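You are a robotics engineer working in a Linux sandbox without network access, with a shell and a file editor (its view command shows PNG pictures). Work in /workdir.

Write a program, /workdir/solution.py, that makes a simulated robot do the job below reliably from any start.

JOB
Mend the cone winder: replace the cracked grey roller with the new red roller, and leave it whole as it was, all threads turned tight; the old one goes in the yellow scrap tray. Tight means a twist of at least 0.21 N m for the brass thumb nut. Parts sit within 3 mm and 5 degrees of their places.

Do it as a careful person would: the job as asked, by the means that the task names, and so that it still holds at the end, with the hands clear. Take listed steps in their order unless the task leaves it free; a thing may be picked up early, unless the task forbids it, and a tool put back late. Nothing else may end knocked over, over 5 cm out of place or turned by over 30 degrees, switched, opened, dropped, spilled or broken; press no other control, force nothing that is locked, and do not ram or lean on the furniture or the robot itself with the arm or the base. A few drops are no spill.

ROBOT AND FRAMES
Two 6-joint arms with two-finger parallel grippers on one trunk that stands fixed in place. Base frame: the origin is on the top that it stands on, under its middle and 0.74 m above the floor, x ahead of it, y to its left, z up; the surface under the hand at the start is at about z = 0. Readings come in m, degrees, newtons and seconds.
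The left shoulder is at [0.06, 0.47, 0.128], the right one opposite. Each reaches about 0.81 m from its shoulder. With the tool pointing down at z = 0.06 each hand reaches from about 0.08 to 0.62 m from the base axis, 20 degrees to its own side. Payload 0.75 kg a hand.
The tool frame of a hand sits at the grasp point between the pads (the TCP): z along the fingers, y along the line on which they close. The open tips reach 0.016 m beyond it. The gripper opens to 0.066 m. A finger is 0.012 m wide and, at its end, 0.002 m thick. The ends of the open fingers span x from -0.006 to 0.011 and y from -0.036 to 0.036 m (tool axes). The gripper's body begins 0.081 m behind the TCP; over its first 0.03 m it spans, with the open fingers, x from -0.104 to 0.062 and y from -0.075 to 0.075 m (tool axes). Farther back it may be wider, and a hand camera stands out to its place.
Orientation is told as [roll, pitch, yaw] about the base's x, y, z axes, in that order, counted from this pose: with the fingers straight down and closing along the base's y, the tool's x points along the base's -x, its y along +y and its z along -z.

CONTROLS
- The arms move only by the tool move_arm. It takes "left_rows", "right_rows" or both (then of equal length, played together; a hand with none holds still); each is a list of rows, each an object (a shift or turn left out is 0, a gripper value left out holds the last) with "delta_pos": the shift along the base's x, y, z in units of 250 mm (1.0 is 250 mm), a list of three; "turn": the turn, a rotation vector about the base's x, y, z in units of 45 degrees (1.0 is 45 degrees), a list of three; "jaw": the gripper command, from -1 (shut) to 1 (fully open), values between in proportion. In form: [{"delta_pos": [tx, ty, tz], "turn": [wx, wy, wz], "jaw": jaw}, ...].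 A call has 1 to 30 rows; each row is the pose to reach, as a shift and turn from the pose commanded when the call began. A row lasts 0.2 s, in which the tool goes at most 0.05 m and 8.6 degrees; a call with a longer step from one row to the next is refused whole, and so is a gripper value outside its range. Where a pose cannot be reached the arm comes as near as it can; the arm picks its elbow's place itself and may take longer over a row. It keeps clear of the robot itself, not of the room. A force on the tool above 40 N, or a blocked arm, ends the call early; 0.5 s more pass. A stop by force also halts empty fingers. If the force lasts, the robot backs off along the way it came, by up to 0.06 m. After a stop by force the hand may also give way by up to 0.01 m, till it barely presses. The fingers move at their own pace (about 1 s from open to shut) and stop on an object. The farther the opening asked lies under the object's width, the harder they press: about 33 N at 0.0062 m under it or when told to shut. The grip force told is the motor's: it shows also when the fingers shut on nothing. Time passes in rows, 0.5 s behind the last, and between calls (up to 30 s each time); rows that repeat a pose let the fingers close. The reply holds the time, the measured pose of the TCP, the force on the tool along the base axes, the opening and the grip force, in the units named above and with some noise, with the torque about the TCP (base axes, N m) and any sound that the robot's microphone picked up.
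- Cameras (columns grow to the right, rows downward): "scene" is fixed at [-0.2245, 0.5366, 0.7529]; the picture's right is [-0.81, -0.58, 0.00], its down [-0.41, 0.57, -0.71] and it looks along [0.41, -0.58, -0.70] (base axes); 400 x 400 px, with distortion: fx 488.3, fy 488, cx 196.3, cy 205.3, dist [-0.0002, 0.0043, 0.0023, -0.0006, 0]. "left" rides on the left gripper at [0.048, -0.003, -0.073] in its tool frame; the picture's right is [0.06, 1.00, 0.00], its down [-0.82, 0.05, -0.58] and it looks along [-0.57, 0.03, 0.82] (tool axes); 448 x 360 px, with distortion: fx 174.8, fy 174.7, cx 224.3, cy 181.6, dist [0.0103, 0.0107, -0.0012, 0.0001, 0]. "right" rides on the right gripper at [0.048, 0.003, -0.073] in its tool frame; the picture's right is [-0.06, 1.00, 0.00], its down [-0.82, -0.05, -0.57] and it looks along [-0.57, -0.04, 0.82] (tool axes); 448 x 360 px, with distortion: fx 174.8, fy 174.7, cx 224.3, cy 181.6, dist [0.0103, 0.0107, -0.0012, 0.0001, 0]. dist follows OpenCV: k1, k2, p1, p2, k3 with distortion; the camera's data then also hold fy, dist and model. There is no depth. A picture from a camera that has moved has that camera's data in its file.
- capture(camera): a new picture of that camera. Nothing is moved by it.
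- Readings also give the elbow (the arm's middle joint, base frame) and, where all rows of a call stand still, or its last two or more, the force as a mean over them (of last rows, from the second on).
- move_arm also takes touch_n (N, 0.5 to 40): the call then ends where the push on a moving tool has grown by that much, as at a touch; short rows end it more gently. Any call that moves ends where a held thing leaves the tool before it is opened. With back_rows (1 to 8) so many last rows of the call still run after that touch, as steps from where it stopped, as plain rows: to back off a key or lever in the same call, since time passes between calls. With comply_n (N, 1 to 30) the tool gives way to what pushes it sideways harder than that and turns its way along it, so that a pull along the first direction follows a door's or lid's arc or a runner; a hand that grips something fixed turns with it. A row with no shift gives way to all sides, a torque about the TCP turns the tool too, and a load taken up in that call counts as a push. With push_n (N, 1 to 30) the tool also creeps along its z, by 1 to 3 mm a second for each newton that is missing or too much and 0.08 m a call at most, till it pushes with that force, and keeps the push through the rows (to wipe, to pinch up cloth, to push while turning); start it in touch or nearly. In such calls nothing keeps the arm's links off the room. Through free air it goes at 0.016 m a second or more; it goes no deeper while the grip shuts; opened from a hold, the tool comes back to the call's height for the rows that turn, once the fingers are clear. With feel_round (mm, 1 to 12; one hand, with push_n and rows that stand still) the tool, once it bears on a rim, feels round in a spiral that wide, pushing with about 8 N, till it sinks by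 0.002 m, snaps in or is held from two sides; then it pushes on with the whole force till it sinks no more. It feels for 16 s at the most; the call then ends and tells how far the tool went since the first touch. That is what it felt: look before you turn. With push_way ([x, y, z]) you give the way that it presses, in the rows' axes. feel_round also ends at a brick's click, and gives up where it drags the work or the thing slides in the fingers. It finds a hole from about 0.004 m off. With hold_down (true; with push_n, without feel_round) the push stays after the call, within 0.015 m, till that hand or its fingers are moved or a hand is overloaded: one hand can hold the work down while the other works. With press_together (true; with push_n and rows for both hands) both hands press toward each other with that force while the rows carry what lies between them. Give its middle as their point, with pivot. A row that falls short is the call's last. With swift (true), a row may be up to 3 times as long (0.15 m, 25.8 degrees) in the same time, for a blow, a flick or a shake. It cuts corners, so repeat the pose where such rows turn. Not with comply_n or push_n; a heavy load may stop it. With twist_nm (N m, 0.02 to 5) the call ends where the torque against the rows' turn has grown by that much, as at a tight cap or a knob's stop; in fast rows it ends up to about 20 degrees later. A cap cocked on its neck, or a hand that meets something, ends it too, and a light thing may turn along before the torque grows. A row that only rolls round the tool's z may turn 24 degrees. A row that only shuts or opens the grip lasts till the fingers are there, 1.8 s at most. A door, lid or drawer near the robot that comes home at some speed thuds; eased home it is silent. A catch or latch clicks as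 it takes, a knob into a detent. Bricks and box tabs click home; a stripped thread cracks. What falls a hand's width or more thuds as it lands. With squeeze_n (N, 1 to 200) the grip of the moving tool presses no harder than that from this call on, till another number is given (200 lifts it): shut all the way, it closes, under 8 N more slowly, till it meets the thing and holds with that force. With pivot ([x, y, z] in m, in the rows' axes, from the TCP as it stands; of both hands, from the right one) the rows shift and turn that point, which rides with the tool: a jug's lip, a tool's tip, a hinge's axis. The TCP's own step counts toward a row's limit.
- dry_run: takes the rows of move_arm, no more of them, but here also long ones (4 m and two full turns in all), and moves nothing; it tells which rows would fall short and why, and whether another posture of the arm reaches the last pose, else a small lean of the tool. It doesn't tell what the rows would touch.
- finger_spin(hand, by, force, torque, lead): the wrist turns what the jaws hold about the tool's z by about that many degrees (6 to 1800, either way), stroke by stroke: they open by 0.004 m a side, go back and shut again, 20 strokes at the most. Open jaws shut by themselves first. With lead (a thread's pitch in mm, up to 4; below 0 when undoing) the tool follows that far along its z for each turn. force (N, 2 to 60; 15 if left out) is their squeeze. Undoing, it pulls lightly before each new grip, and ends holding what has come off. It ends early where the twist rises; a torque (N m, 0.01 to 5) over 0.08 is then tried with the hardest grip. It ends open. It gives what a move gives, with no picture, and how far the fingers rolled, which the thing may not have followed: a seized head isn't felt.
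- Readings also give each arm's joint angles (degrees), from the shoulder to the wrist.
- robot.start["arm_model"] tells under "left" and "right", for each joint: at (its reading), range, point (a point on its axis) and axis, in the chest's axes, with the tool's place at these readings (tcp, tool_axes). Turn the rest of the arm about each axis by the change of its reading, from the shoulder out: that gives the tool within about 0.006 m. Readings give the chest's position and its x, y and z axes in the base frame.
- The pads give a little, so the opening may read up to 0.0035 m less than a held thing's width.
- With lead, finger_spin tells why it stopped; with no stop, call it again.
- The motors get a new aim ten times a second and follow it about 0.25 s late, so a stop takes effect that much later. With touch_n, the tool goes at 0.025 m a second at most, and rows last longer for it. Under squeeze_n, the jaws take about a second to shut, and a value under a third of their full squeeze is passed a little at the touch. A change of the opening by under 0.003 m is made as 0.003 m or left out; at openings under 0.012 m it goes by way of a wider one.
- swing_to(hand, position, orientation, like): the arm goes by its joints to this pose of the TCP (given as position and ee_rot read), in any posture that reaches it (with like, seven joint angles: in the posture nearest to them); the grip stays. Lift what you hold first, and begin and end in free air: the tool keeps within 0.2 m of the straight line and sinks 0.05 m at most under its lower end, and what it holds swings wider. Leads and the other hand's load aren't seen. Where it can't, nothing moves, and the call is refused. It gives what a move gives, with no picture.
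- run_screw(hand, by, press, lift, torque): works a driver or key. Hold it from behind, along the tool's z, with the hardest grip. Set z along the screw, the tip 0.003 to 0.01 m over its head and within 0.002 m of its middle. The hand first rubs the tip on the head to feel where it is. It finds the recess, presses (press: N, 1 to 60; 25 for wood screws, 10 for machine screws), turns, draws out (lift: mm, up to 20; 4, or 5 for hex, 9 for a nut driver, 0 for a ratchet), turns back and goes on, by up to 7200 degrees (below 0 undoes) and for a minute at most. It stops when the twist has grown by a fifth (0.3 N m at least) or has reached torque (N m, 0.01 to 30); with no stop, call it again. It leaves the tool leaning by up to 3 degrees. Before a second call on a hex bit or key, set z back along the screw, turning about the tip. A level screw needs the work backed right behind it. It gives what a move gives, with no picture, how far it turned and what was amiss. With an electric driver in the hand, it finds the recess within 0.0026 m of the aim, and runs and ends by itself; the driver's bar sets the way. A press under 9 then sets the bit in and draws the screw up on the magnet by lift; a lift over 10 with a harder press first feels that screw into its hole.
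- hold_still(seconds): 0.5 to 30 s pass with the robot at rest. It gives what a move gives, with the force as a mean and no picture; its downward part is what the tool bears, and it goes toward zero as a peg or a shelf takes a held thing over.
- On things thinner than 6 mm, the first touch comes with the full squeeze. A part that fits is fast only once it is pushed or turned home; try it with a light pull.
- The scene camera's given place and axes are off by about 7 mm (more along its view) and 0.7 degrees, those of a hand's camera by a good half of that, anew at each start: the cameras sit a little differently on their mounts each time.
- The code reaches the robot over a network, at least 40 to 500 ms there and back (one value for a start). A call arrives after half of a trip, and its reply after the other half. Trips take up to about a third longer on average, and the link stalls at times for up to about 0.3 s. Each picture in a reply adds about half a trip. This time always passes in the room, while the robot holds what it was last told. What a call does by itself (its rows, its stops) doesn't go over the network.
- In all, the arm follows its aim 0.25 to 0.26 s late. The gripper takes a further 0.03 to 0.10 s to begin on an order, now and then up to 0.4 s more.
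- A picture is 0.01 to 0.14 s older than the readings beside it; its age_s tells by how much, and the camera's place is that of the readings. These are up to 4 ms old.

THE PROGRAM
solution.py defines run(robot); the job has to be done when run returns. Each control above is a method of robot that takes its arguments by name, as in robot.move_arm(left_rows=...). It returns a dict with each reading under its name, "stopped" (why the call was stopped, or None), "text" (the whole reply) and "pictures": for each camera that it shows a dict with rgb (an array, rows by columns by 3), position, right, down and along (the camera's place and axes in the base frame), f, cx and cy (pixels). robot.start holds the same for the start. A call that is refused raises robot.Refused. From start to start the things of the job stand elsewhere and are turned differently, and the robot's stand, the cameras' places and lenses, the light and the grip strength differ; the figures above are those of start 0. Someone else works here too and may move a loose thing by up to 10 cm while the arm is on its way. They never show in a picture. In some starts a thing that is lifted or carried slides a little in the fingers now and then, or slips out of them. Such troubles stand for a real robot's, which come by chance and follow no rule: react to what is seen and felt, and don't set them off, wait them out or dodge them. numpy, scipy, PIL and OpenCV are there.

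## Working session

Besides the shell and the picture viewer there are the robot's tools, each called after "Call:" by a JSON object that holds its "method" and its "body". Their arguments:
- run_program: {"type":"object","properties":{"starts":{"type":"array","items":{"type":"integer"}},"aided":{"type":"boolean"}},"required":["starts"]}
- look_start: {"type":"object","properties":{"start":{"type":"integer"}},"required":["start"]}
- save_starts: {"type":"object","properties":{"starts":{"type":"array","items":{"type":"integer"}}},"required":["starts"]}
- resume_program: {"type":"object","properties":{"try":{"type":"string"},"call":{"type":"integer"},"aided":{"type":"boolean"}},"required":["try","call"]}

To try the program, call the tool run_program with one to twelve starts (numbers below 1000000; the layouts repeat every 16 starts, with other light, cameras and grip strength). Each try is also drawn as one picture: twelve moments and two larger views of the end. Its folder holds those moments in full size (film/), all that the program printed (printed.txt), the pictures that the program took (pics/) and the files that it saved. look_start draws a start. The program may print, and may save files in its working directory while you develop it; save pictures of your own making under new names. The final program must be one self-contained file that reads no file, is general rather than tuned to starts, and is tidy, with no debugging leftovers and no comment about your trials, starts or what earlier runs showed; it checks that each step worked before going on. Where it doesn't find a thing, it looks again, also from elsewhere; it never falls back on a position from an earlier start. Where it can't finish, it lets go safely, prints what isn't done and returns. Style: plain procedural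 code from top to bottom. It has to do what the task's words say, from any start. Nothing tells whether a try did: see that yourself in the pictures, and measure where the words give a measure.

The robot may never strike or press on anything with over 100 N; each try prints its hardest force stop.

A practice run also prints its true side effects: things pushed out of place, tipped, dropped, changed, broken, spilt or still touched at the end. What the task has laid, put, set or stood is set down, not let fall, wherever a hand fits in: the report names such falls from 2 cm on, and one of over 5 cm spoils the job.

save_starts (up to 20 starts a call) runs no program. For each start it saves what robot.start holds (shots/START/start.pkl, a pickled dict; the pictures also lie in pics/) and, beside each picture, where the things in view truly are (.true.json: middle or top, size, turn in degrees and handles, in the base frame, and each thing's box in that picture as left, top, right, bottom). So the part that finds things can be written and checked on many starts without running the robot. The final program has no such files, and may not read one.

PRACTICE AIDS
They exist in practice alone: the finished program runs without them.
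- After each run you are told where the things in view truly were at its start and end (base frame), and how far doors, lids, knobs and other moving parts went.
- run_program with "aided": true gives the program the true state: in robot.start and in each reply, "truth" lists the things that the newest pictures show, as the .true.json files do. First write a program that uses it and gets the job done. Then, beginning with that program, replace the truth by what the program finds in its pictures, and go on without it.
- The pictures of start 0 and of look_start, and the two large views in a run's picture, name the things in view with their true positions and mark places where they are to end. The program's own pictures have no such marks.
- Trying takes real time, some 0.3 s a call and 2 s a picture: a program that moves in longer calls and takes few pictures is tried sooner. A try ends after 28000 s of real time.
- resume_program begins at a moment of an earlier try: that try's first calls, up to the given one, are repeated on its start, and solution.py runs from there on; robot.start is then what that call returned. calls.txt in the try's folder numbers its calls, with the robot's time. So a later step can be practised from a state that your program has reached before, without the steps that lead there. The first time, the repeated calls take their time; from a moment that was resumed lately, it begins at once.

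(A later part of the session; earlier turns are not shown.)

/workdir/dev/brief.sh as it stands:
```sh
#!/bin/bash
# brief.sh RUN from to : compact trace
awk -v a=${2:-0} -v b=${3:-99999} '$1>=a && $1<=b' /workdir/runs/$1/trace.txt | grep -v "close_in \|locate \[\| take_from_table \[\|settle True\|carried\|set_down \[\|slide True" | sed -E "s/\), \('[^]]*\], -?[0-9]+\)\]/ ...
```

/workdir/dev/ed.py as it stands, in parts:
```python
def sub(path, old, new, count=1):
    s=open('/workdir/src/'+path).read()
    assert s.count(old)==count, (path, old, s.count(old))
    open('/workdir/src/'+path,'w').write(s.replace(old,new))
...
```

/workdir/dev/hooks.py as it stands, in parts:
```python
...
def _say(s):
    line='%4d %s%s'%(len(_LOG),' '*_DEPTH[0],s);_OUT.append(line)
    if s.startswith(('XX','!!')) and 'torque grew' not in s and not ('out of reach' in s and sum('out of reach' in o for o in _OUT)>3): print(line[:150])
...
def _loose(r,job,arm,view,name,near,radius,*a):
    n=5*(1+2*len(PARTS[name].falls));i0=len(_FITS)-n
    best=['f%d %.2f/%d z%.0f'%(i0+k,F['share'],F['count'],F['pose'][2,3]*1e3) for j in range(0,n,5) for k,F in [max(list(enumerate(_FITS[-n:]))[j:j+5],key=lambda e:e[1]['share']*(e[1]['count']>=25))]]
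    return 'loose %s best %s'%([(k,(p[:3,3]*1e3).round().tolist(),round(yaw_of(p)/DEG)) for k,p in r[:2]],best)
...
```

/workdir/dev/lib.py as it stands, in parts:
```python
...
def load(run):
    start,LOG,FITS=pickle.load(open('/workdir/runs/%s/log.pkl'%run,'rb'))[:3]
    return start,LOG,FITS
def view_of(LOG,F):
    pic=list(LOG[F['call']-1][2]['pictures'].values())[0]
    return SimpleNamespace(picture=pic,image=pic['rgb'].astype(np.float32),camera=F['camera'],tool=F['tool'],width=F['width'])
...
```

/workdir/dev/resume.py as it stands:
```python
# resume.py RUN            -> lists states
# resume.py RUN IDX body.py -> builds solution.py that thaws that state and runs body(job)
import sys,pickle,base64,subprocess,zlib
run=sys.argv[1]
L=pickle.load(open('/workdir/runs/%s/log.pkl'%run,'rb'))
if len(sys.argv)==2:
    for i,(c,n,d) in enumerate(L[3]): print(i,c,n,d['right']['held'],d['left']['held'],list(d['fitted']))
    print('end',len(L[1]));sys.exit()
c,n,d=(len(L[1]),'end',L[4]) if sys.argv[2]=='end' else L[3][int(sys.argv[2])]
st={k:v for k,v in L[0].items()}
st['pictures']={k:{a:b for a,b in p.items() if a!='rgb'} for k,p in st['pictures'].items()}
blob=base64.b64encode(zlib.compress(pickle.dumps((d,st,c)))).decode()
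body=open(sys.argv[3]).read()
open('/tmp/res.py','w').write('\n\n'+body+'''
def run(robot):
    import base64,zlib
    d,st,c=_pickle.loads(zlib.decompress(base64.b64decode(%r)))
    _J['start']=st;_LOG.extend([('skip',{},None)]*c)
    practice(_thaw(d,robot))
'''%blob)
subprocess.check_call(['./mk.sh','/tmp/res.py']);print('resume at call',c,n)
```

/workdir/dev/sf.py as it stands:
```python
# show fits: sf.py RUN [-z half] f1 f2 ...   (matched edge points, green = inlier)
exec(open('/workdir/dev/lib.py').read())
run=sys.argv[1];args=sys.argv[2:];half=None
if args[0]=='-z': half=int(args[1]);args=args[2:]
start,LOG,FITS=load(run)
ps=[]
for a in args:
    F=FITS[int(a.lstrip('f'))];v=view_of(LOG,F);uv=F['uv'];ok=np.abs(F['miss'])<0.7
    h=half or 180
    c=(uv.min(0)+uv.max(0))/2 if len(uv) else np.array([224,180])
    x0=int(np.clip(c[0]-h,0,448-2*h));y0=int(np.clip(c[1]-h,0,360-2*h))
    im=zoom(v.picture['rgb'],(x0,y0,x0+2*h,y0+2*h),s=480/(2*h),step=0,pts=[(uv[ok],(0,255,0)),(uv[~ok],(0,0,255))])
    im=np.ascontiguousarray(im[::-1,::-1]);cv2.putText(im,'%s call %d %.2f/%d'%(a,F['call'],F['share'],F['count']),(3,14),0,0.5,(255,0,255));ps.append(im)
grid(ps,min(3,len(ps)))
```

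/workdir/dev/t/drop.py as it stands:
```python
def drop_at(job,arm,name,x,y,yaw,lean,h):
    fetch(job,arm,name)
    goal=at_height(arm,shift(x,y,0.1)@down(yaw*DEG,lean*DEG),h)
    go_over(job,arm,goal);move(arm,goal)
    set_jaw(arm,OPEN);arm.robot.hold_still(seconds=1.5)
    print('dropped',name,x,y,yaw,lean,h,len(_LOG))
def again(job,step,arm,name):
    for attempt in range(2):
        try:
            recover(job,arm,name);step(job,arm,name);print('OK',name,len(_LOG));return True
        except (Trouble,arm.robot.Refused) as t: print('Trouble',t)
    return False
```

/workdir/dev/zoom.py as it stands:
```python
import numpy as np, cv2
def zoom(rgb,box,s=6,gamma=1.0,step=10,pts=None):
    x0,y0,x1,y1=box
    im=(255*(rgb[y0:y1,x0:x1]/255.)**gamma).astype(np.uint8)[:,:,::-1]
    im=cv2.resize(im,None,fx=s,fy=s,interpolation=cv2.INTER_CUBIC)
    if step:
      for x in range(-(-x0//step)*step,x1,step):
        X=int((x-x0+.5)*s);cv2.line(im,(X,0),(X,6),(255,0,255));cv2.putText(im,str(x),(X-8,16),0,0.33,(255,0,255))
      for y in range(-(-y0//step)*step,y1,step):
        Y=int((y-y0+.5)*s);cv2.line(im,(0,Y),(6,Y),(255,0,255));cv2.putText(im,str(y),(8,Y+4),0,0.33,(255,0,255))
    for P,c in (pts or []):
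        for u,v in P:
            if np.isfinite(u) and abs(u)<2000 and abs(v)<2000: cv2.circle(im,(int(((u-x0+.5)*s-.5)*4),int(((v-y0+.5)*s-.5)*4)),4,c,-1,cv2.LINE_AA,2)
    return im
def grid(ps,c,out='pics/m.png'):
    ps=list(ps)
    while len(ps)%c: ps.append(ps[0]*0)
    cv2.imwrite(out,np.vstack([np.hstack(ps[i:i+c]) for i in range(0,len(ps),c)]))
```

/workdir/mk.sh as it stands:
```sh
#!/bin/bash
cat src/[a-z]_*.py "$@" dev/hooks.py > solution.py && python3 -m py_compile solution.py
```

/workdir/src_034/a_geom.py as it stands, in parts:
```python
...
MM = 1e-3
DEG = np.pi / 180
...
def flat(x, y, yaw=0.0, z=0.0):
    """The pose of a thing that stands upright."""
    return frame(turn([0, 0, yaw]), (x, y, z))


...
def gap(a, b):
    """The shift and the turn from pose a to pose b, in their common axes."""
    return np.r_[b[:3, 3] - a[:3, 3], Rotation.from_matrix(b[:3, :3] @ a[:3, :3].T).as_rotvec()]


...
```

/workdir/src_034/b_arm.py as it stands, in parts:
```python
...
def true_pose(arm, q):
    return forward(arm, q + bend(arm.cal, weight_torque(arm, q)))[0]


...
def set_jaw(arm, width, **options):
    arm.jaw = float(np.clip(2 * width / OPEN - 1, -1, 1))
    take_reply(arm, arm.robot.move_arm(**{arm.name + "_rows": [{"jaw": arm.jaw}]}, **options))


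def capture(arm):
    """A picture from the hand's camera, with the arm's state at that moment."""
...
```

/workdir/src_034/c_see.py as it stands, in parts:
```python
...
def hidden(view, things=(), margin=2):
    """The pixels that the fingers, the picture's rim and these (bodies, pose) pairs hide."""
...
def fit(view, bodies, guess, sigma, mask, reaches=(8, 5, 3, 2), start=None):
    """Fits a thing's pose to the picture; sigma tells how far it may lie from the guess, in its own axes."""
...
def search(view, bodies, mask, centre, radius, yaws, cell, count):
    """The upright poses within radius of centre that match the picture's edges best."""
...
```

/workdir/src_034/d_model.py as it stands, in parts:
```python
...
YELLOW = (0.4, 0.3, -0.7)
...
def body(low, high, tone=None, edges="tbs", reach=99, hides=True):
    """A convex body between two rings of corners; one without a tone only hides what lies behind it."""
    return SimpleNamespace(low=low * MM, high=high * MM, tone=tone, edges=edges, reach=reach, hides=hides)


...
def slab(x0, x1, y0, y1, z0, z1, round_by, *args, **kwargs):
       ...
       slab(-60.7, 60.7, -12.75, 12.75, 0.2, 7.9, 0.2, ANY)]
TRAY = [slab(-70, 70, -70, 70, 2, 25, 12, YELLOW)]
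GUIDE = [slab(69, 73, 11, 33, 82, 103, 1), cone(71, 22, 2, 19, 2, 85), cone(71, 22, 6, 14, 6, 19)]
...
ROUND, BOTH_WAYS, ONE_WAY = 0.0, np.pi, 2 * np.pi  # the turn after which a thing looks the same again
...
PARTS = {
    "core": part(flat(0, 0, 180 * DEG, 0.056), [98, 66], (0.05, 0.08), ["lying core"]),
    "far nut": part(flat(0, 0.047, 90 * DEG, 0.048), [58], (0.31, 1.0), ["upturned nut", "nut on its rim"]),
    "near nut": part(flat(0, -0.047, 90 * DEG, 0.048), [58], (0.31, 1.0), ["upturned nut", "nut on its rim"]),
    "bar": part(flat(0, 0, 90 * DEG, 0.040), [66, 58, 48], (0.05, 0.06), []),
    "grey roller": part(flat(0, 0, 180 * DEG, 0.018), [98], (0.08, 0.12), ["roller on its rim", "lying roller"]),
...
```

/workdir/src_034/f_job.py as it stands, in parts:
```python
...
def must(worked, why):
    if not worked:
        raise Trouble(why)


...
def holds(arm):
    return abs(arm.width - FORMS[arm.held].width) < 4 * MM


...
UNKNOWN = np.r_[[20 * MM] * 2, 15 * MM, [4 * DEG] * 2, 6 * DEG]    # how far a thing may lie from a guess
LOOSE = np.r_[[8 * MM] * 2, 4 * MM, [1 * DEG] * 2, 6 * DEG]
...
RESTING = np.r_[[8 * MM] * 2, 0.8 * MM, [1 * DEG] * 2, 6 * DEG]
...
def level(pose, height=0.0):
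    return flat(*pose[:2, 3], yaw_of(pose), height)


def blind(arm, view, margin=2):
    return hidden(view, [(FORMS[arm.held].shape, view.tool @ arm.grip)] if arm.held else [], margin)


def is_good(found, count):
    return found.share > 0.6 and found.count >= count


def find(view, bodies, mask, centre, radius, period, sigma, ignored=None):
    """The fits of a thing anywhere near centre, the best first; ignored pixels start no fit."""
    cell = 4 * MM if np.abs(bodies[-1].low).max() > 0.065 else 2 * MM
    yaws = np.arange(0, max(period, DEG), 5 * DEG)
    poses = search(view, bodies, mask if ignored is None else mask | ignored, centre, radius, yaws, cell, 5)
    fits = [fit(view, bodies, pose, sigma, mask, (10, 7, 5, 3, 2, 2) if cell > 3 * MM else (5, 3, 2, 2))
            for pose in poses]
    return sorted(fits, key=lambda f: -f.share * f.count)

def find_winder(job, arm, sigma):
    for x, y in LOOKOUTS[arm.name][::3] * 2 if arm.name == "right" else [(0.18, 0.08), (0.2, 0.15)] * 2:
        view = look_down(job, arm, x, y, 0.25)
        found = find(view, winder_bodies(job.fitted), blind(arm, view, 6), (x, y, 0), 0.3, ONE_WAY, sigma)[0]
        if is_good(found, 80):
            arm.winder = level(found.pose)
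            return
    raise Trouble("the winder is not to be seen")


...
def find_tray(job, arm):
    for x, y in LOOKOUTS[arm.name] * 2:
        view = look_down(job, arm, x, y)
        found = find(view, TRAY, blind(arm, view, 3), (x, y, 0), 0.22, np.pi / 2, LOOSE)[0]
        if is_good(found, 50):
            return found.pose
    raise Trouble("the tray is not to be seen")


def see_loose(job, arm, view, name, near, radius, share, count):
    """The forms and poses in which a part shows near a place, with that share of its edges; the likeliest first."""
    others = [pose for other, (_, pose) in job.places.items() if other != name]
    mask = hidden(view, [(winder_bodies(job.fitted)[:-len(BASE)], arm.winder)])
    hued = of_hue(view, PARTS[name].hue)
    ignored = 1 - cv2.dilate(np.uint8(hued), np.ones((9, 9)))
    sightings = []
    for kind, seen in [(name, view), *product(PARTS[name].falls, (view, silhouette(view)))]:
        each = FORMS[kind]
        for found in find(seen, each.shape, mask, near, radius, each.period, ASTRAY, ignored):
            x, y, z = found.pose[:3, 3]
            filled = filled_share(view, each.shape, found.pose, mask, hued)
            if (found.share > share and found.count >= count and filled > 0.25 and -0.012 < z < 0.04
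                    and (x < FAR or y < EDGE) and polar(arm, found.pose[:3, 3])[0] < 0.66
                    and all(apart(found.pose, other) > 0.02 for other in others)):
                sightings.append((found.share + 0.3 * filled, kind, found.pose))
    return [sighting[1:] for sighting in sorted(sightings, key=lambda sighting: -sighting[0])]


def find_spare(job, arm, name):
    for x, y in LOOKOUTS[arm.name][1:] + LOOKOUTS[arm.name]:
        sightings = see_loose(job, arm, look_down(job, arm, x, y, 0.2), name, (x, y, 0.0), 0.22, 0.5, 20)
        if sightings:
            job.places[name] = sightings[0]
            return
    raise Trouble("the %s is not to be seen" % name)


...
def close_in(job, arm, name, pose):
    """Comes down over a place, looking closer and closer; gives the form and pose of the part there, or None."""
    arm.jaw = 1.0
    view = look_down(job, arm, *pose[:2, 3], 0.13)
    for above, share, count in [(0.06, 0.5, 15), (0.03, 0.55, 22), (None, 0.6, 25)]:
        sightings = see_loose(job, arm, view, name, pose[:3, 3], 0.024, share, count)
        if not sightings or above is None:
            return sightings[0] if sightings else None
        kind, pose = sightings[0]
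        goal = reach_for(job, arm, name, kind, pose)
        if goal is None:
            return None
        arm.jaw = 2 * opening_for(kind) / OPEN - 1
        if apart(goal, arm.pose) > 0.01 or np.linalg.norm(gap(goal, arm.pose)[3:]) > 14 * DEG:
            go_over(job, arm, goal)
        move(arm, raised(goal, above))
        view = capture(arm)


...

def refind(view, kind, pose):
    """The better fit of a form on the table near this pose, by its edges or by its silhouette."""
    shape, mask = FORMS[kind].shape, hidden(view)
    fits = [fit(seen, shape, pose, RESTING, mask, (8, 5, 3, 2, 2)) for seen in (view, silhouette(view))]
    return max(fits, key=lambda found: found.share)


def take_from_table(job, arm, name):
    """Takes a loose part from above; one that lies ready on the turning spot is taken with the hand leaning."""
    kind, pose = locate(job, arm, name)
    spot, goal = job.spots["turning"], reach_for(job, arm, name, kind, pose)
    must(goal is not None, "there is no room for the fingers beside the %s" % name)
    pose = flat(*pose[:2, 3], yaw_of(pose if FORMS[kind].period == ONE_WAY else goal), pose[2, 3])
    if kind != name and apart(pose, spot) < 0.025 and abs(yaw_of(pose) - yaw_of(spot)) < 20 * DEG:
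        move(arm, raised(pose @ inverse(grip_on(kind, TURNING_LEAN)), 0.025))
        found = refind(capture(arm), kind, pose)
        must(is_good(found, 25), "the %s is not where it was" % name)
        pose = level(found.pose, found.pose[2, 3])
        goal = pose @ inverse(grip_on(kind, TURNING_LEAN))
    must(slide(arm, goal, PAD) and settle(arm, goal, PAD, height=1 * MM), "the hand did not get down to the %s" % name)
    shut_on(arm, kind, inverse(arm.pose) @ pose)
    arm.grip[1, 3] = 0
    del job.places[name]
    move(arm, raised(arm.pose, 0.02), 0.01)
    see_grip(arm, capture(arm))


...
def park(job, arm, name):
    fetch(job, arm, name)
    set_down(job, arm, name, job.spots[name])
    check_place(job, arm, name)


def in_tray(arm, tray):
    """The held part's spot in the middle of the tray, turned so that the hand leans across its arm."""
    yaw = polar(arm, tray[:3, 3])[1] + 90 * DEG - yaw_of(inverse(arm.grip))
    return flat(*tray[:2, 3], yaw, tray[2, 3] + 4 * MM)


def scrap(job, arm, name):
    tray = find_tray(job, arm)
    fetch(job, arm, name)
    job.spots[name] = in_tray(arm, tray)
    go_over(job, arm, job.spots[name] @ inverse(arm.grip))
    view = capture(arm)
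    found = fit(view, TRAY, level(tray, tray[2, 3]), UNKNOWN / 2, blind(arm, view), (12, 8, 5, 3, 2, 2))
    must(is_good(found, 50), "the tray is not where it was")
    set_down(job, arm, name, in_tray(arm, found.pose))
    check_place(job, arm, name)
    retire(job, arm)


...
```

```bash
cd /workdir && dev/brief.sh 035_start14 485 530 260; dev/brief.sh 035_start15 515 570 260; cat dev/lib.py
```

```text
 487 look f107 1.00/201 W [175.2 -104.0 0.8 | 0.0 0.2 -98.6] held 0.54/58 grip [-14.6 0.2 3.4 | 0.1 22.8 0] seat [-0.3 -1.2 0.2 | -0.0 0.1 -159.8]
 487 draw_off 
 499 look f109 1.00/265 W [174.2 -104.3 0.1 | 0.0 -0.0 -98.7] held 0.95/104 grip [-17.2 -0.2 4.0 | -0.2 23.0 0.1] seat [2.1 -0.2 87.3 | 0.5 0.2 -159.8]
 506 slide False [-1.3 0.6 -17.8 | 0.6 0.2 0] w 14.3 F [ 0 -6 10] b 6.2 Tz 0.07
 509 XX check_place: the grey roller is not where it was put
 509 recover [grey roller]
 509 scrap [grey roller]
 514 loose [] best [f119 0.92/77 z6, f124 0.30/22 z-0, f129 0.00/0 z-3, f134 0.41/26 z-3, f139 0.00/0 z-3]
 516 loose [(grey roller, [106, 245, 5], 1)..] best [f144 0.97/64 z5, f149 0.41/16 z0, f154 0.15/10 z-0, f159 0.43/21 z-4, f164 0.19/7 z6]
 518 loose [(grey roller, [107, 245, 6], 0)] best [f169 0.94/84 z6, f174 0.27/21 z11, f179 0.07/6 z5, f184 0.48/31 z-4, f189 0.00/0 z5]
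 521 loose [] best [f194 0.83/82 z5, f203 0.30/25 z-9, f204 0.08/7 z5, f209 0.51/38 z-2, f214 0.00/0 z6]
 524 loose [(grey roller, [104, 243, 2], 0)] best [f219 0.83/52 z2, f224 0.40/21 z-5, f229 0.21/8 z0, f234 0.45/17 z2, f239 0.21/8 z6]
 526 loose [] best [f244 0.19/20 z-0, f249 0.35/23 z0, f254 0.28/18 z-3, f259 0.26/10 z-1, f264 0.15/6 z-5]
 528 loose [] best [f269 0.26/29 z4, f274 0.15/11 z-2, f279 0.29/24 z-0, f284 0.26/18 z-9, f289 0.26/19 z-4]
 528 XX locate: the grey roller is not to be seen within reach
 528 recover [grey roller]
 528 scrap [grey roller]
 523 look f109 1.00/197 W [170.6 -131.0 -0.1 | 0.1 -0.1 -96.3] held 0.96/113 grip [-18.2 -0.2 6.0 | 0.1 27.8 0.3] seat [-1.2 0.3 91.9 | 0.4 0.1 -162.9]
 531 slide False [-0.5 0.4 -17.1 | 0.2 0.2 0.1] w 14.6 F [-5 8 12] b 8.2 Tz 0.23
 534 XX check_place: the grey roller is not where it was put
 534 recover [grey roller]
 534 scrap [grey roller]
 540 loose [(grey roller, [210, 233, 7], 1)] best [f119 0.86/78 z7, f124 0.33/24 z8, f129 0.00/0 z-2, f134 0.45/29 z-2, f139 0.00/0 z-2]
 543 loose [(grey roller, [210, 232, 6], 1)] best [f144 0.90/91 z6, f149 0.29/28 z6, f154 0.00/0 z7, f159 0.47/35 z-2, f164 0.00/0 z7]
 546 loose [(grey roller, [210, 232, 5], 1)] best [f169 0.87/103 z5, f178 0.28/25 z6, f179 0.00/0 z6, f184 0.54/46 z-5, f189 0.00/0 z6]
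 554 took grey roller f194 0.93/79 grip [0.3 -0.3 0.0 | -0.2 -0.3 -0.2] w 14.8
 563 slide False [-0.3 0.3 -17.9 | 0.4 0.1 0.2] w 14.8 F [ 5 -8 12] b 8.7 Tz -0.10
 566 XX check_place: the grey roller is not where it was put
 566 recover [grey roller]
 566 scrap [grey roller]
import glob,pickle,sys
src=''.join(open(f).read() for f in sorted(glob.glob('/workdir/src/[a-z]_*.py')))
exec(src)
sys.path.insert(0,'/workdir/dev')
from zoom import zoom,grid
np.set_printoptions(precision=2,suppress=True,linewidth=200)
def fmt(e): return '%s %s'%(np.round(e[:3]*1e3,1),np.round(e[3:]/DEG,2))
def load(run):
    start,LOG,FITS=pickle.load(open('/workdir/runs/%s/log.pkl'%run,'rb'))[:3]
    return start,LOG,FITS
def view_of(LOG,F):
    pic=list(LOG[F['call']-1][2]['pictures'].values())[0]
    return SimpleNamespace(picture=pic,image=pic['rgb'].astype(np.float32),camera=F['camera'],tool=F['tool'],width=F['width'])
def ring(x,y,r,z,n=24):
    a=np.arange(n)*2*np.pi/n
    return np.c_[x+r*np.cos(a),y+r*np.sin(a),z+0*a]*MM
def ray(view,cam,uv):
    p=view.picture
    K=np.array([[p['f'],0,p['cx']],[0,p['fy'],p['cy']],[0,0,1]])
    n=cv2.undistortPoints(np.array(uv,float).reshape(-1,1,2),K,np.array(p['dist']))[:,0]
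    return np.c_[n,np.ones(len(n))]@cam[:3,:3].T
def around(view,cam,pt,h):
    c=project(view,cam,np.array(pt)*MM).round().astype(int)
    x0=int(np.clip(c[0]-h,0,448-2*h));y0=int(np.clip(c[1]-h,0,360-2*h))
    return (x0,y0,x0+2*h,y0+2*h)

def replay(run,name='right'):
    """all views of one arm, with call numbers (cal at mean)"""
    st,LOG,F=load(run)
    rob=SimpleNamespace(start=st);arm=make_arm(rob,name);out={}
    for i,(n,k,r) in enumerate(LOG):
        if not isinstance(r,dict): continue
        if n=='capture':
            if k['camera']==name:
                rob.capture=lambda camera,r=r:r;out[i+1]=capture(arm)
        elif name+'_position' in r: take_reply(arm,r)
    return arm,out,LOG,F
```

```bash
cd /workdir && python3 dev/sf.py 035_start14 -z 70 f111 f112 f113 f114 f169 f194; python3 - <<'E'
exec(open('/workdir/dev/lib.py').read())
for r,a in (('035_start14',110),('035_start15',110)):
    st,LOG,F=load(r)
    for i in range(a,a+6): print(r,i,F[i]['call'],F[i]['nb'],round(F[i]['share'],2),F[i]['count'],F[i]['guess'][:3,3]*1e3,F[i]['pose'][:3,3]*1e3)
E
```

```text
035_start14 110 501 1 0.87 104 [104.41 242.24  -8.19] [107.19 246.17  -7.27]
035_start14 111 504 4 0.88 94 [108.53 246.89  17.16] [108.15 246.78  16.86]
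035_start14 112 509 4 0.44 59 [108.52 245.59  -3.27] [110.54 246.14  -2.39]
035_start14 113 509 4 0.07 9 [108.52 245.59  -3.27] [113.33 247.3   -3.25]
035_start14 114 512 1 0.81 79 [108. 244.   0.] [103.58 239.01  -7.27]
035_start14 115 512 1 0.39 53 [120. 276.   0.] [119.51 281.04  -7.42]
035_start15 110 526 1 0.92 130 [209.97 230.9   -9.5 ] [210.12 232.58  -6.25]
035_start15 111 529 4 0.96 117 [209.2  235.33  16.43] [208.94 235.21  16.54]
035_start15 112 534 4 0.44 66 [210.6  232.22  -2.25] [212.42 234.18  -1.06]
035_start15 113 534 4 0.09 13 [210.6  232.22  -2.25] [213.   233.58  -2.27]
035_start15 114 538 1 0.81 91 [212. 232.   0.] [209.28 229.46 -12.04]
035_start15 115 538 1 0.28 37 [204. 260.   0.] [201.33 256.09 -12.09]
```

View /workdir/pics/m.png

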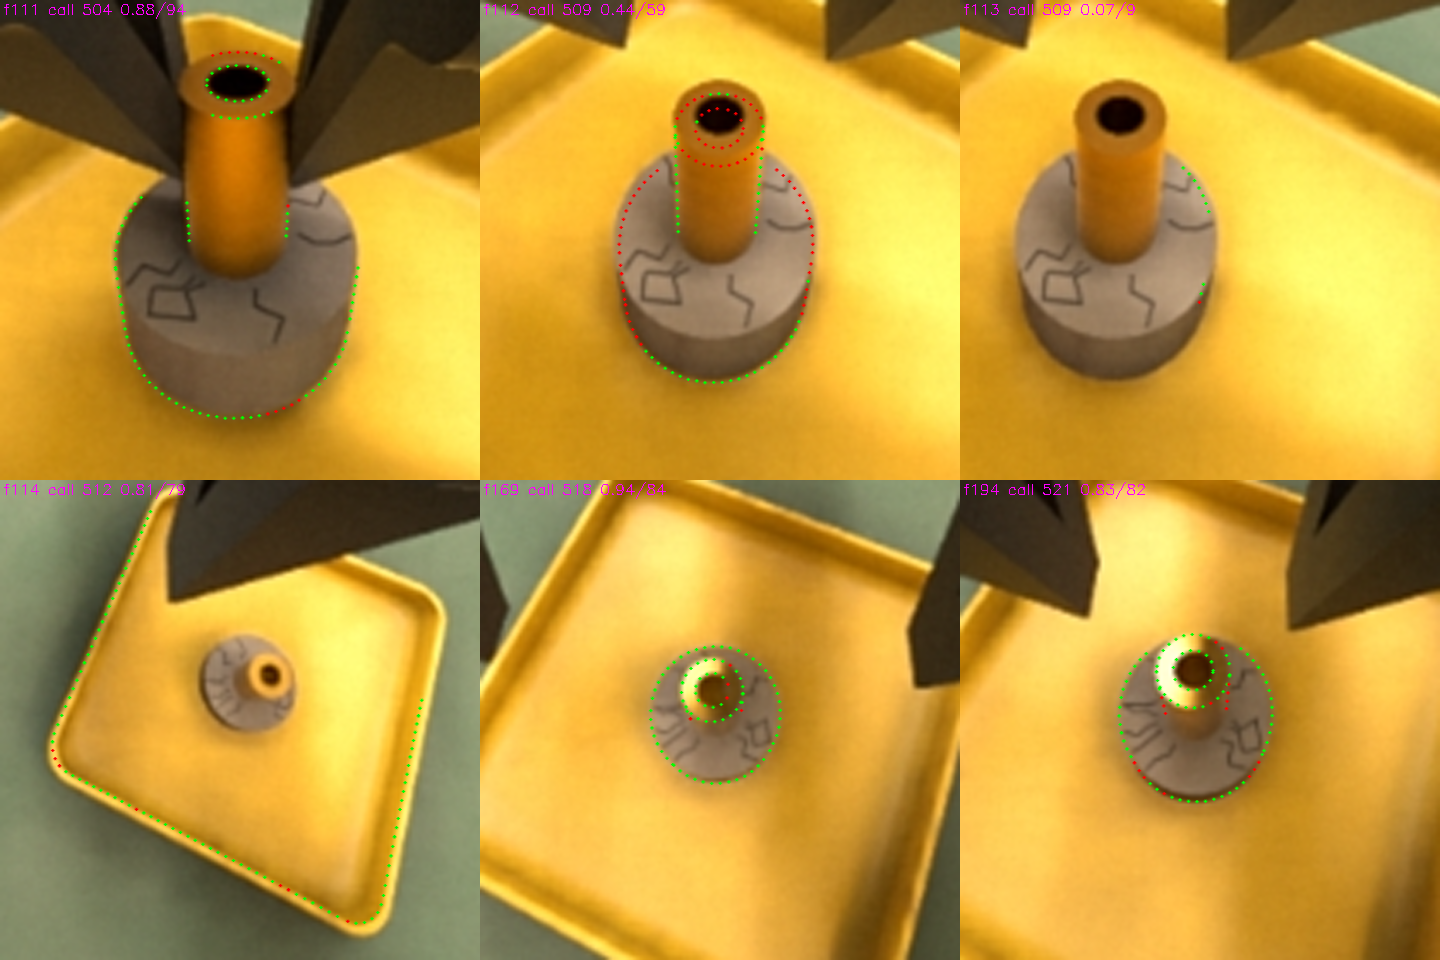

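```bash
cd /workdir && python3 - <<'E'
import json,glob
for s in range(16):
    for f in sorted(glob.glob('shots/%d/pics/*scene*.true.json'%s)):
        d=json.load(open(f))
        d=d if isinstance(d,list) else d.get('things',d)
        for t in d:
            if 'tray' in str(t.get('name','')) or 'board' in str(t.get('name','')): print(s,t.get('name'),t.get('size'),t.get('middle'))
E
cat dev/ed.py
```

```text
0 spares board [0.11, 0.11, 0.006] None
0 yellow scrap tray [0.14, 0.14, 0.025] None
1 spares board [0.11, 0.11, 0.006] None
1 yellow scrap tray [0.14, 0.14, 0.025] None
2 spares board [0.11, 0.11, 0.006] None
2 yellow scrap tray [0.14, 0.14, 0.025] None
3 spares board [0.11, 0.11, 0.006] None
3 yellow scrap tray [0.14, 0.14, 0.025] None
4 yellow scrap tray [0.14, 0.14, 0.025] None
4 spares board [0.11, 0.11, 0.006] None
5 spares board [0.11, 0.11, 0.006] None
5 yellow scrap tray [0.14, 0.14, 0.025] None
6 spares board [0.11, 0.11, 0.006] None
7 spares board [0.11, 0.11, 0.006] None
7 yellow scrap tray [0.14, 0.14, 0.025] None
8 yellow scrap tray [0.14, 0.14, 0.025] None
8 spares board [0.11, 0.11, 0.006] None
9 yellow scrap tray [0.14, 0.14, 0.025] None
9 spares board [0.11, 0.11, 0.006] None
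10 yellow scrap tray [0.14, 0.14, 0.025] None
10 spares board [0.11, 0.11, 0.006] None
11 spares board [0.11, 0.11, 0.006] None
11 yellow scrap tray [0.14, 0.14, 0.025] None
12 spares board [0.11, 0.11, 0.006] None
12 yellow scrap tray [0.14, 0.14, 0.025] None
13 spares board [0.11, 0.11, 0.006] None
14 spares board [0.11, 0.11, 0.006] None
14 yellow scrap tray [0.14, 0.14, 0.025] None
15 spares board [0.11, 0.11, 0.006] None
15 yellow scrap tray [0.14, 0.14, 0.025] None
def sub(path, old, new, count=1):
    s=open('/workdir/src/'+path).read()
    assert s.count(old)==count, (path, old, s.count(old))
    open('/workdir/src/'+path,'w').write(s.replace(old,new))
def between(path, a, b, new):
    s=open('/workdir/src/'+path).read()
    assert s.count(a)==1, (a, s.count(a))
    i=s.index(a); j=s.index(b,i+1)
    open('/workdir/src/'+path,'w').write(s[:i]+new+s[j:])
```

```bash
cd /workdir && python3 - <<'E'
exec(open('/workdir/dev/lib.py').read())
views=[]
for r in ['035_start12','035_start14','035_start15','035_start16','024_start0','024_start9','024_start10','024_start11']:
    st,LOG,F=load(r)
    seen={}
    for f in F:
        if f['nb']==1 and f['share']>0.6 and f['count']>60 and f['call'] not in seen and f['pose'][1,3]>0.1: seen[f['call']]=f
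    for f in list(seen.values())[:2]: views.append((view_of(LOG,f),f))
print(len(views))
def tray(h,rr,hb,z0):
    a=slab(-h,h,-h,h,z0,25,rr);b=slab(-hb,hb,-hb,hb,z0,25,rr)
    return [body(b.low/MM,a.high/MM,YELLOW)]
for args in [(70,12,70,2),(70,12,70,21),(70,12,62,2),(70,15,62,2),(71,15,62,2),(72,15,64,2),(72,15,72,22),(73,17,66,2)]:
    T=tray(*args);res=[]
    for v,f in views:
        g=fit(v,T,level(f['pose']),UNKNOWN/2,hidden(v,margin=3),(12,8,5,3,2,2));res.append((g.share,g.count,g.pose[2,3]*1e3))
    res=np.array(res);print(args,res.mean(0),res.min(0),res.max(0))
E
```

```text
16
(70, 12, 70, 2) [  0.84 126.88  -9.66] [  0.66 100.   -15.4 ] [  0.95 148.    -4.16]
(70, 12, 70, 21) [  0.84 126.88  -9.66] [  0.66 100.   -15.4 ] [  0.95 148.    -4.16]
(70, 12, 62, 2) [  0.84 126.88  -9.66] [  0.66 100.   -15.4 ] [  0.95 148.    -4.16]
(70, 15, 62, 2) [  0.82 121.12  -9.09] [  0.63  99.   -14.62] [  0.91 138.    -3.89]
(71, 15, 62, 2) [  0.84 124.06 -12.53] [  0.62  98.   -18.36] [  0.95 146.    -6.79]
(72, 15, 64, 2) [  0.83 123.81 -16.  ] [  0.62  97.   -22.85] [  0.94 145.    -9.68]
(72, 15, 72, 22) [  0.83 123.81 -16.  ] [  0.62  97.   -22.85] [  0.94 145.    -9.68]
(73, 17, 66, 2) [  0.81 119.94 -19.01] [  0.62  97.   -26.02] [  0.93 135.   -12.45]
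```

```bash
cd /workdir && python3 - <<'E'
exec(open('/workdir/dev/lib.py').read())
views=[]
for r in ['035_start12','035_start14','035_start15','035_start16','024_start0','024_start9','024_start10','024_start11']:
    st,LOG,F=load(r)
    seen={}
    for f in F:
        if f['nb']==1 and f['share']>0.6 and f['count']>60 and f['call'] not in seen and f['pose'][1,3]>0.1: seen[f['call']]=f
    for f in list(seen.values())[:2]: views.append((view_of(LOG,f),f))
for h,rr,z in [(68,12,25),(67,12,25),(67,10,25),(67,8,25),(66,10,25),(70,12,20),(70,10,16),(69,10,20),(68,10,22),(68,8,22)]:
    T=[slab(-h,h,-h,h,2,z,rr,YELLOW)];res=[]
    for v,f in views:
        g=fit(v,T,level(f['pose']),UNKNOWN/2,hidden(v,margin=3),(12,8,5,3,2,2));res.append((g.share,g.count,g.pose[2,3]*1e3))
    res=np.array(res);print(h,rr,z,res.mean(0),res.min(0),res.max(0),res.std(0))
E
```

```text
68 12 25 [  0.85 127.    -2.65] [  0.65 104.    -7.21] [  0.95 147.     1.65] [ 0.08 13.42  2.51]
67 12 25 [  0.85 127.56   0.76] [ 0.65 99.   -3.11] [  0.95 146.     4.56] [ 0.08 14.58  2.25]
67 10 25 [  0.83 126.19   0.47] [  0.66 100.    -3.71] [  0.94 145.     4.41] [ 0.08 13.57  2.31]
67 8 25 [  0.81 125.     0.47] [ 0.65 94.   -3.68] [  0.91 150.     4.47] [ 0.07 14.81  2.38]
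66 10 25 [  0.83 125.56   3.93] [  0.65 100.    -0.13] [  0.94 145.     7.28] [ 0.08 14.63  2.21]
70 12 20 [  0.85 128.25  -4.74] [  0.65 105.   -10.45] [  0.95 148.     0.77] [ 0.09 12.98  3.25]
70 10 16 [  0.84 127.38  -1.03] [  0.66 102.    -7.03] [  0.94 145.     4.76] [ 0.08 14.81  3.21]
69 10 20 [  0.84 127.94  -1.58] [  0.66 107.    -6.88] [  0.94 146.     3.68] [ 0.07 13.47  2.88]
68 10 22 [  0.83 126.25  -0.3 ] [ 0.66 98.   -4.81] [  0.94 144.     4.57] [ 0.07 14.73  2.66]
68 8 22 [  0.8  123.38  -0.07] [ 0.66 90.   -4.63] [  0.9  141.     4.57] [ 0.08 14.72  2.59]
```

```bash
cd /workdir && python3 - <<'E'
exec(open('dev/ed.py').read())
sub('d_model.py','slab(-70, 70, -70, 70, 2, 25, 12, YELLOW)','slab(-67, 67, -67, 67, 2, 25, 12, YELLOW)')
sub('f_job.py','''def is_good(found, count):
    return found.share > 0.6 and found.count >= count


def find(view, bodies, mask, centre, radius, period, sigma, ignored=None):
    """The fits of a thing anywhere near centre, the best first; ignored pixels start no fit."""
    cell = 4 * MM if np.abs(bodies[-1].low).max() > 0.065 else 2 * MM
    yaws = np.arange(0, max(period, DEG), 5 * DEG)
    poses = search(view, bodies, mask if ignored is None else mask | ignored, centre, radius, yaws, cell, 5)
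    fits = [fit(view, bodies, pose, sigma, mask, (10, 7, 5, 3, 2, 2) if cell > 3 * MM else (5, 3, 2, 2))
            for pose in poses]
''','''def is_good(found, count, share=0.6):
    return found.share > share and found.count >= count


def find(view, bodies, mask, near, radius, period, sigma, ignored=0):
    """The fits of a thing at this pose or anywhere round it, the best first; ignored pixels start no fit."""
    cell = 4 * MM if np.abs(bodies[-1].low).max() > 0.065 else 2 * MM
    yaws = np.arange(0, max(period, DEG), 5 * DEG)
    fits = [fit(view, bodies, pose, sigma, mask, (10, 7, 5, 3, 2, 2) if cell > 3 * MM else (5, 3, 2, 2))
            for pose in [near] + search(view, bodies, mask | ignored, near[:3, 3], radius, yaws, cell, 5)]
''')
sub('f_job.py','blind(arm, view, 6), (x, y, 0), 0.3, ONE_WAY','blind(arm, view, 6), flat(x, y), 0.3, ONE_WAY')
sub('f_job.py','''(x, y, 0), 0.22, np.pi / 2, LOOSE)[0]
        if is_good(found, 50):''','''flat(x, y), 0.22, np.pi / 2, LOOSE)[0]
        if is_good(found, 50, 0.5):''')
sub('f_job.py','name, (x, y, 0.0), 0.22','name, flat(x, y), 0.22',2)
sub('f_job.py','name, pose[:3, 3], 0.024','name, pose, 0.024')
sub('f_job.py','''            if (found.share > share and found.count >= count and filled > 0.25 and -0.012 < z < 0.04
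''','''            if (is_good(found, count, share) and (filled > 0.25 or is_good(found, 50, 0.75)) and -0.012 < z < 0.04
''')
sub('f_job.py','sightings.append((found.share + 0.3 * filled, kind, found.pose))','sightings.append((found.share + 0.3 * filled - 8 * abs(z), kind, found.pose))')
sub('f_job.py','''def refind(view, kind, pose):''','''def refind(view, kind, pose, sigma):''')
sub('f_job.py','fit(seen, shape, pose, RESTING, mask','fit(seen, shape, pose, sigma, mask')
sub('f_job.py','''        found = refind(capture(arm), kind, pose)
''','''        found = refind(capture(arm), kind, pose, RESTING)
''')
sub('f_job.py','''    found = refind(capture(arm), kind, pose)
    must(is_good(found, 30)''','''    found = refind(capture(arm), kind, pose, LOOSE)
    must(is_good(found, 30)''')
sub('f_job.py','yaw, tray[2, 3] + 4 * MM)','yaw, 4 * MM)')
sub('f_job.py','''level(tray, tray[2, 3]), UNKNOWN / 2, blind(arm, view), (12, 8, 5, 3, 2, 2))
    must(is_good(found, 50), ''','''level(tray), UNKNOWN / 2, blind(arm, view), (12, 8, 5, 3, 2, 2))
    must(is_good(found, 50, 0.5), ''')
s=open('dev/hooks.py').read()
s=s.replace("n=5*(1+2*len(PARTS[name].falls))","n=6*(1+2*len(PARTS[name].falls))").replace("for j in range(0,n,5) for k,F in [max(list(enumerate(_FITS[-n:]))[j:j+5]","for j in range(0,n,6) for k,F in [max(list(enumerate(_FITS[-n:]))[j:j+6]")
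open('dev/hooks.py','w').write(s)
E
python3 dev/resume.py 034_start11 | tail -32 | head -14
cat > /tmp/b.py <<'E'
exec(open('/dev/null').read())
E
cat dev/t/drop.py > /tmp/b.py; cat >> /tmp/b.py <<'E'
def practice(job):
    again(job,park2,job.right,'red roller')
def park2(job,arm,name):
    job.spots[name]=job.spots['turning']
    park(job,arm,name)
E
```

```text
18 393 lay_on_turning_spot upturned nut None ['near nut', 'bar', 'grey roller']
19 393 set_down upturned nut None ['near nut', 'bar', 'grey roller']
20 403 take_from_table None None ['near nut', 'bar', 'grey roller']
21 403 locate None None ['near nut', 'bar', 'grey roller']
22 403 close_in None None ['near nut', 'bar', 'grey roller']
23 423 lay_on_turning_spot nut on its rim None ['near nut', 'bar', 'grey roller']
24 423 set_down nut on its rim None ['near nut', 'bar', 'grey roller']
25 433 take_from_table None None ['near nut', 'bar', 'grey roller']
26 433 locate None None ['near nut', 'bar', 'grey roller']
27 433 close_in None None ['near nut', 'bar', 'grey roller']
28 458 set_down far nut None ['near nut', 'bar', 'grey roller']
29 467 take_from_table None None ['near nut', 'bar', 'grey roller']
30 467 locate None None ['near nut', 'bar', 'grey roller']
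31 467 close_in None None ['near nut', 'bar', 'grey roller']
```

```bash
cd /workdir && python3 dev/resume.py 034_start11 | grep -n " 528 "; python3 dev/resume.py 034_start11 $(python3 dev/resume.py 034_start11 | grep " 528 recover" | cut -d' ' -f1) /tmp/b.py
```

```text
38:37 528 recover None None ['near nut', 'bar', 'grey roller']
39:38 528 park None None ['near nut', 'bar', 'grey roller']
40:39 528 take_from_table None None ['near nut', 'bar', 'grey roller']
41:40 528 locate None None ['near nut', 'bar', 'grey roller']
42:41 528 close_in None None ['near nut', 'bar', 'grey roller']
resume at call 528 recover
```

Call:
{"method": "resume_program", "body": {"try": "034_start11", "call": 528}}

```text
start 11: the program ran to its end; ended at 1269 s after 100 calls; force stops 0; side effects: none; picture: runs/036_start11/film.png
truly, at the start (base frame, m): blue winder base middle [0.169, -0.015, 0.052], turned -73.0 degrees; crank wheel middle [0.156, 0.028, 0.043], turned -73.0 degrees; new red roller middle [0.159, -0.259, 0.03], turned -74.0 degrees; bridge bar middle [0.177, -0.041, 0.044], turned -73.0 degrees; cream winding core middle [0.177, -0.041, 0.099], turned -73.0 degrees; brass thumb nut middle [0.132, -0.055, 0.055], turned -73.0 degrees; brass thumb nut middle [0.222, -0.028, 0.055], turned -73.0 degrees; cracked grey roller middle [0.177, -0.041, 0.042], turned -73.0 degrees; scrap top [0.201, 0.265, 0.004], turned -85.0 degrees; cone winder leaflet middle [0.434, -0.015, 0.133], turned -88.0 degrees; spares board middle [0.159, -0.259, 0.003], turned -74.0 degrees; yellow scrap tray middle [0.201, 0.265, 0.013], turned -85.0 degrees
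truly, at the end (base frame, m): blue winder base middle [0.169, -0.015, 0.052], turned -73.0 degrees; crank wheel middle [0.156, 0.028, 0.043], turned -73.0 degrees; new red roller middle [0.491, -0.623, 0.024], turned 105.0 degrees; bridge bar middle [0.177, -0.042, 0.044], turned -73.0 degrees; cream winding core middle [0.381, -0.57, 0.043], turned -89.0 degrees; brass thumb nut middle [0.132, -0.055, 0.055], turned -73.0 degrees; brass thumb nut middle [0.285, -0.467, 0.008], turned -113.0 degrees; cracked grey roller middle [0.177, -0.042, 0.042], turned -73.0 degrees; scrap top [0.201, 0.265, 0.004], turned -85.0 degrees; yellow scrap tray middle [0.201, 0.265, 0.013], turned -85.0 degrees; blue towel middle [0.29, 0.566, 0.026], its own corners [[0.234, 0.48, 0.009], [0.267, 0.535, 0.001], [0.325, 0.65, 0.001], [0.23, 0.53, 0.014]], 16% lying open; cone winder leaflet middle [0.434, -0.015, 0.133], turned -88.0 degrees
OK red roller 628
cpu 8.8 calls 628 pics 17
```

```bash
cd /workdir && cat > dev/t/faults.py <<'E'


# test aid: lets go of a carried part at a random moment
_send0=send;_F={'rng':None,'n':{}}
_P={'core':0.04,'far nut':0.04,'near nut':0.04,'bar':0.04,'grey roller':0.05,'red roller':0.07}
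def send(arm,path,plays,**k):
    if _F['rng'] is None: _F['rng']=np.random.default_rng(int(abs(arm.robot.start['pictures']['scene']['position'][0])*1e7)+len(_LOG))
    rng=_F['rng'];name=arm.held
    if name in _P and not (arm.tied and 'nut' in name) and holds(arm) and _F['n'].get(name,0)<1:
        length=np.linalg.norm(gap(arm.pose,true_pose(arm,path[-1]))[:3])
        if rng.random()<_P[name]*(0.12+length/0.06):
            _F['n'][name]=1;m=int(rng.integers(1,len(path)+1))
            _send0(arm,path[:m],plays[:m],**k)
            _say('!! DROP %s at %s'%(name,((arm.pose@arm.grip)[:3,3]*1e3).round()))
            set_jaw(arm,arm.width+0.008);set_jaw(arm,0)
            return False
    return _send0(arm,path,plays,**k)
E
./mk.sh dev/t/faults.py
```

```text
(no output)
```

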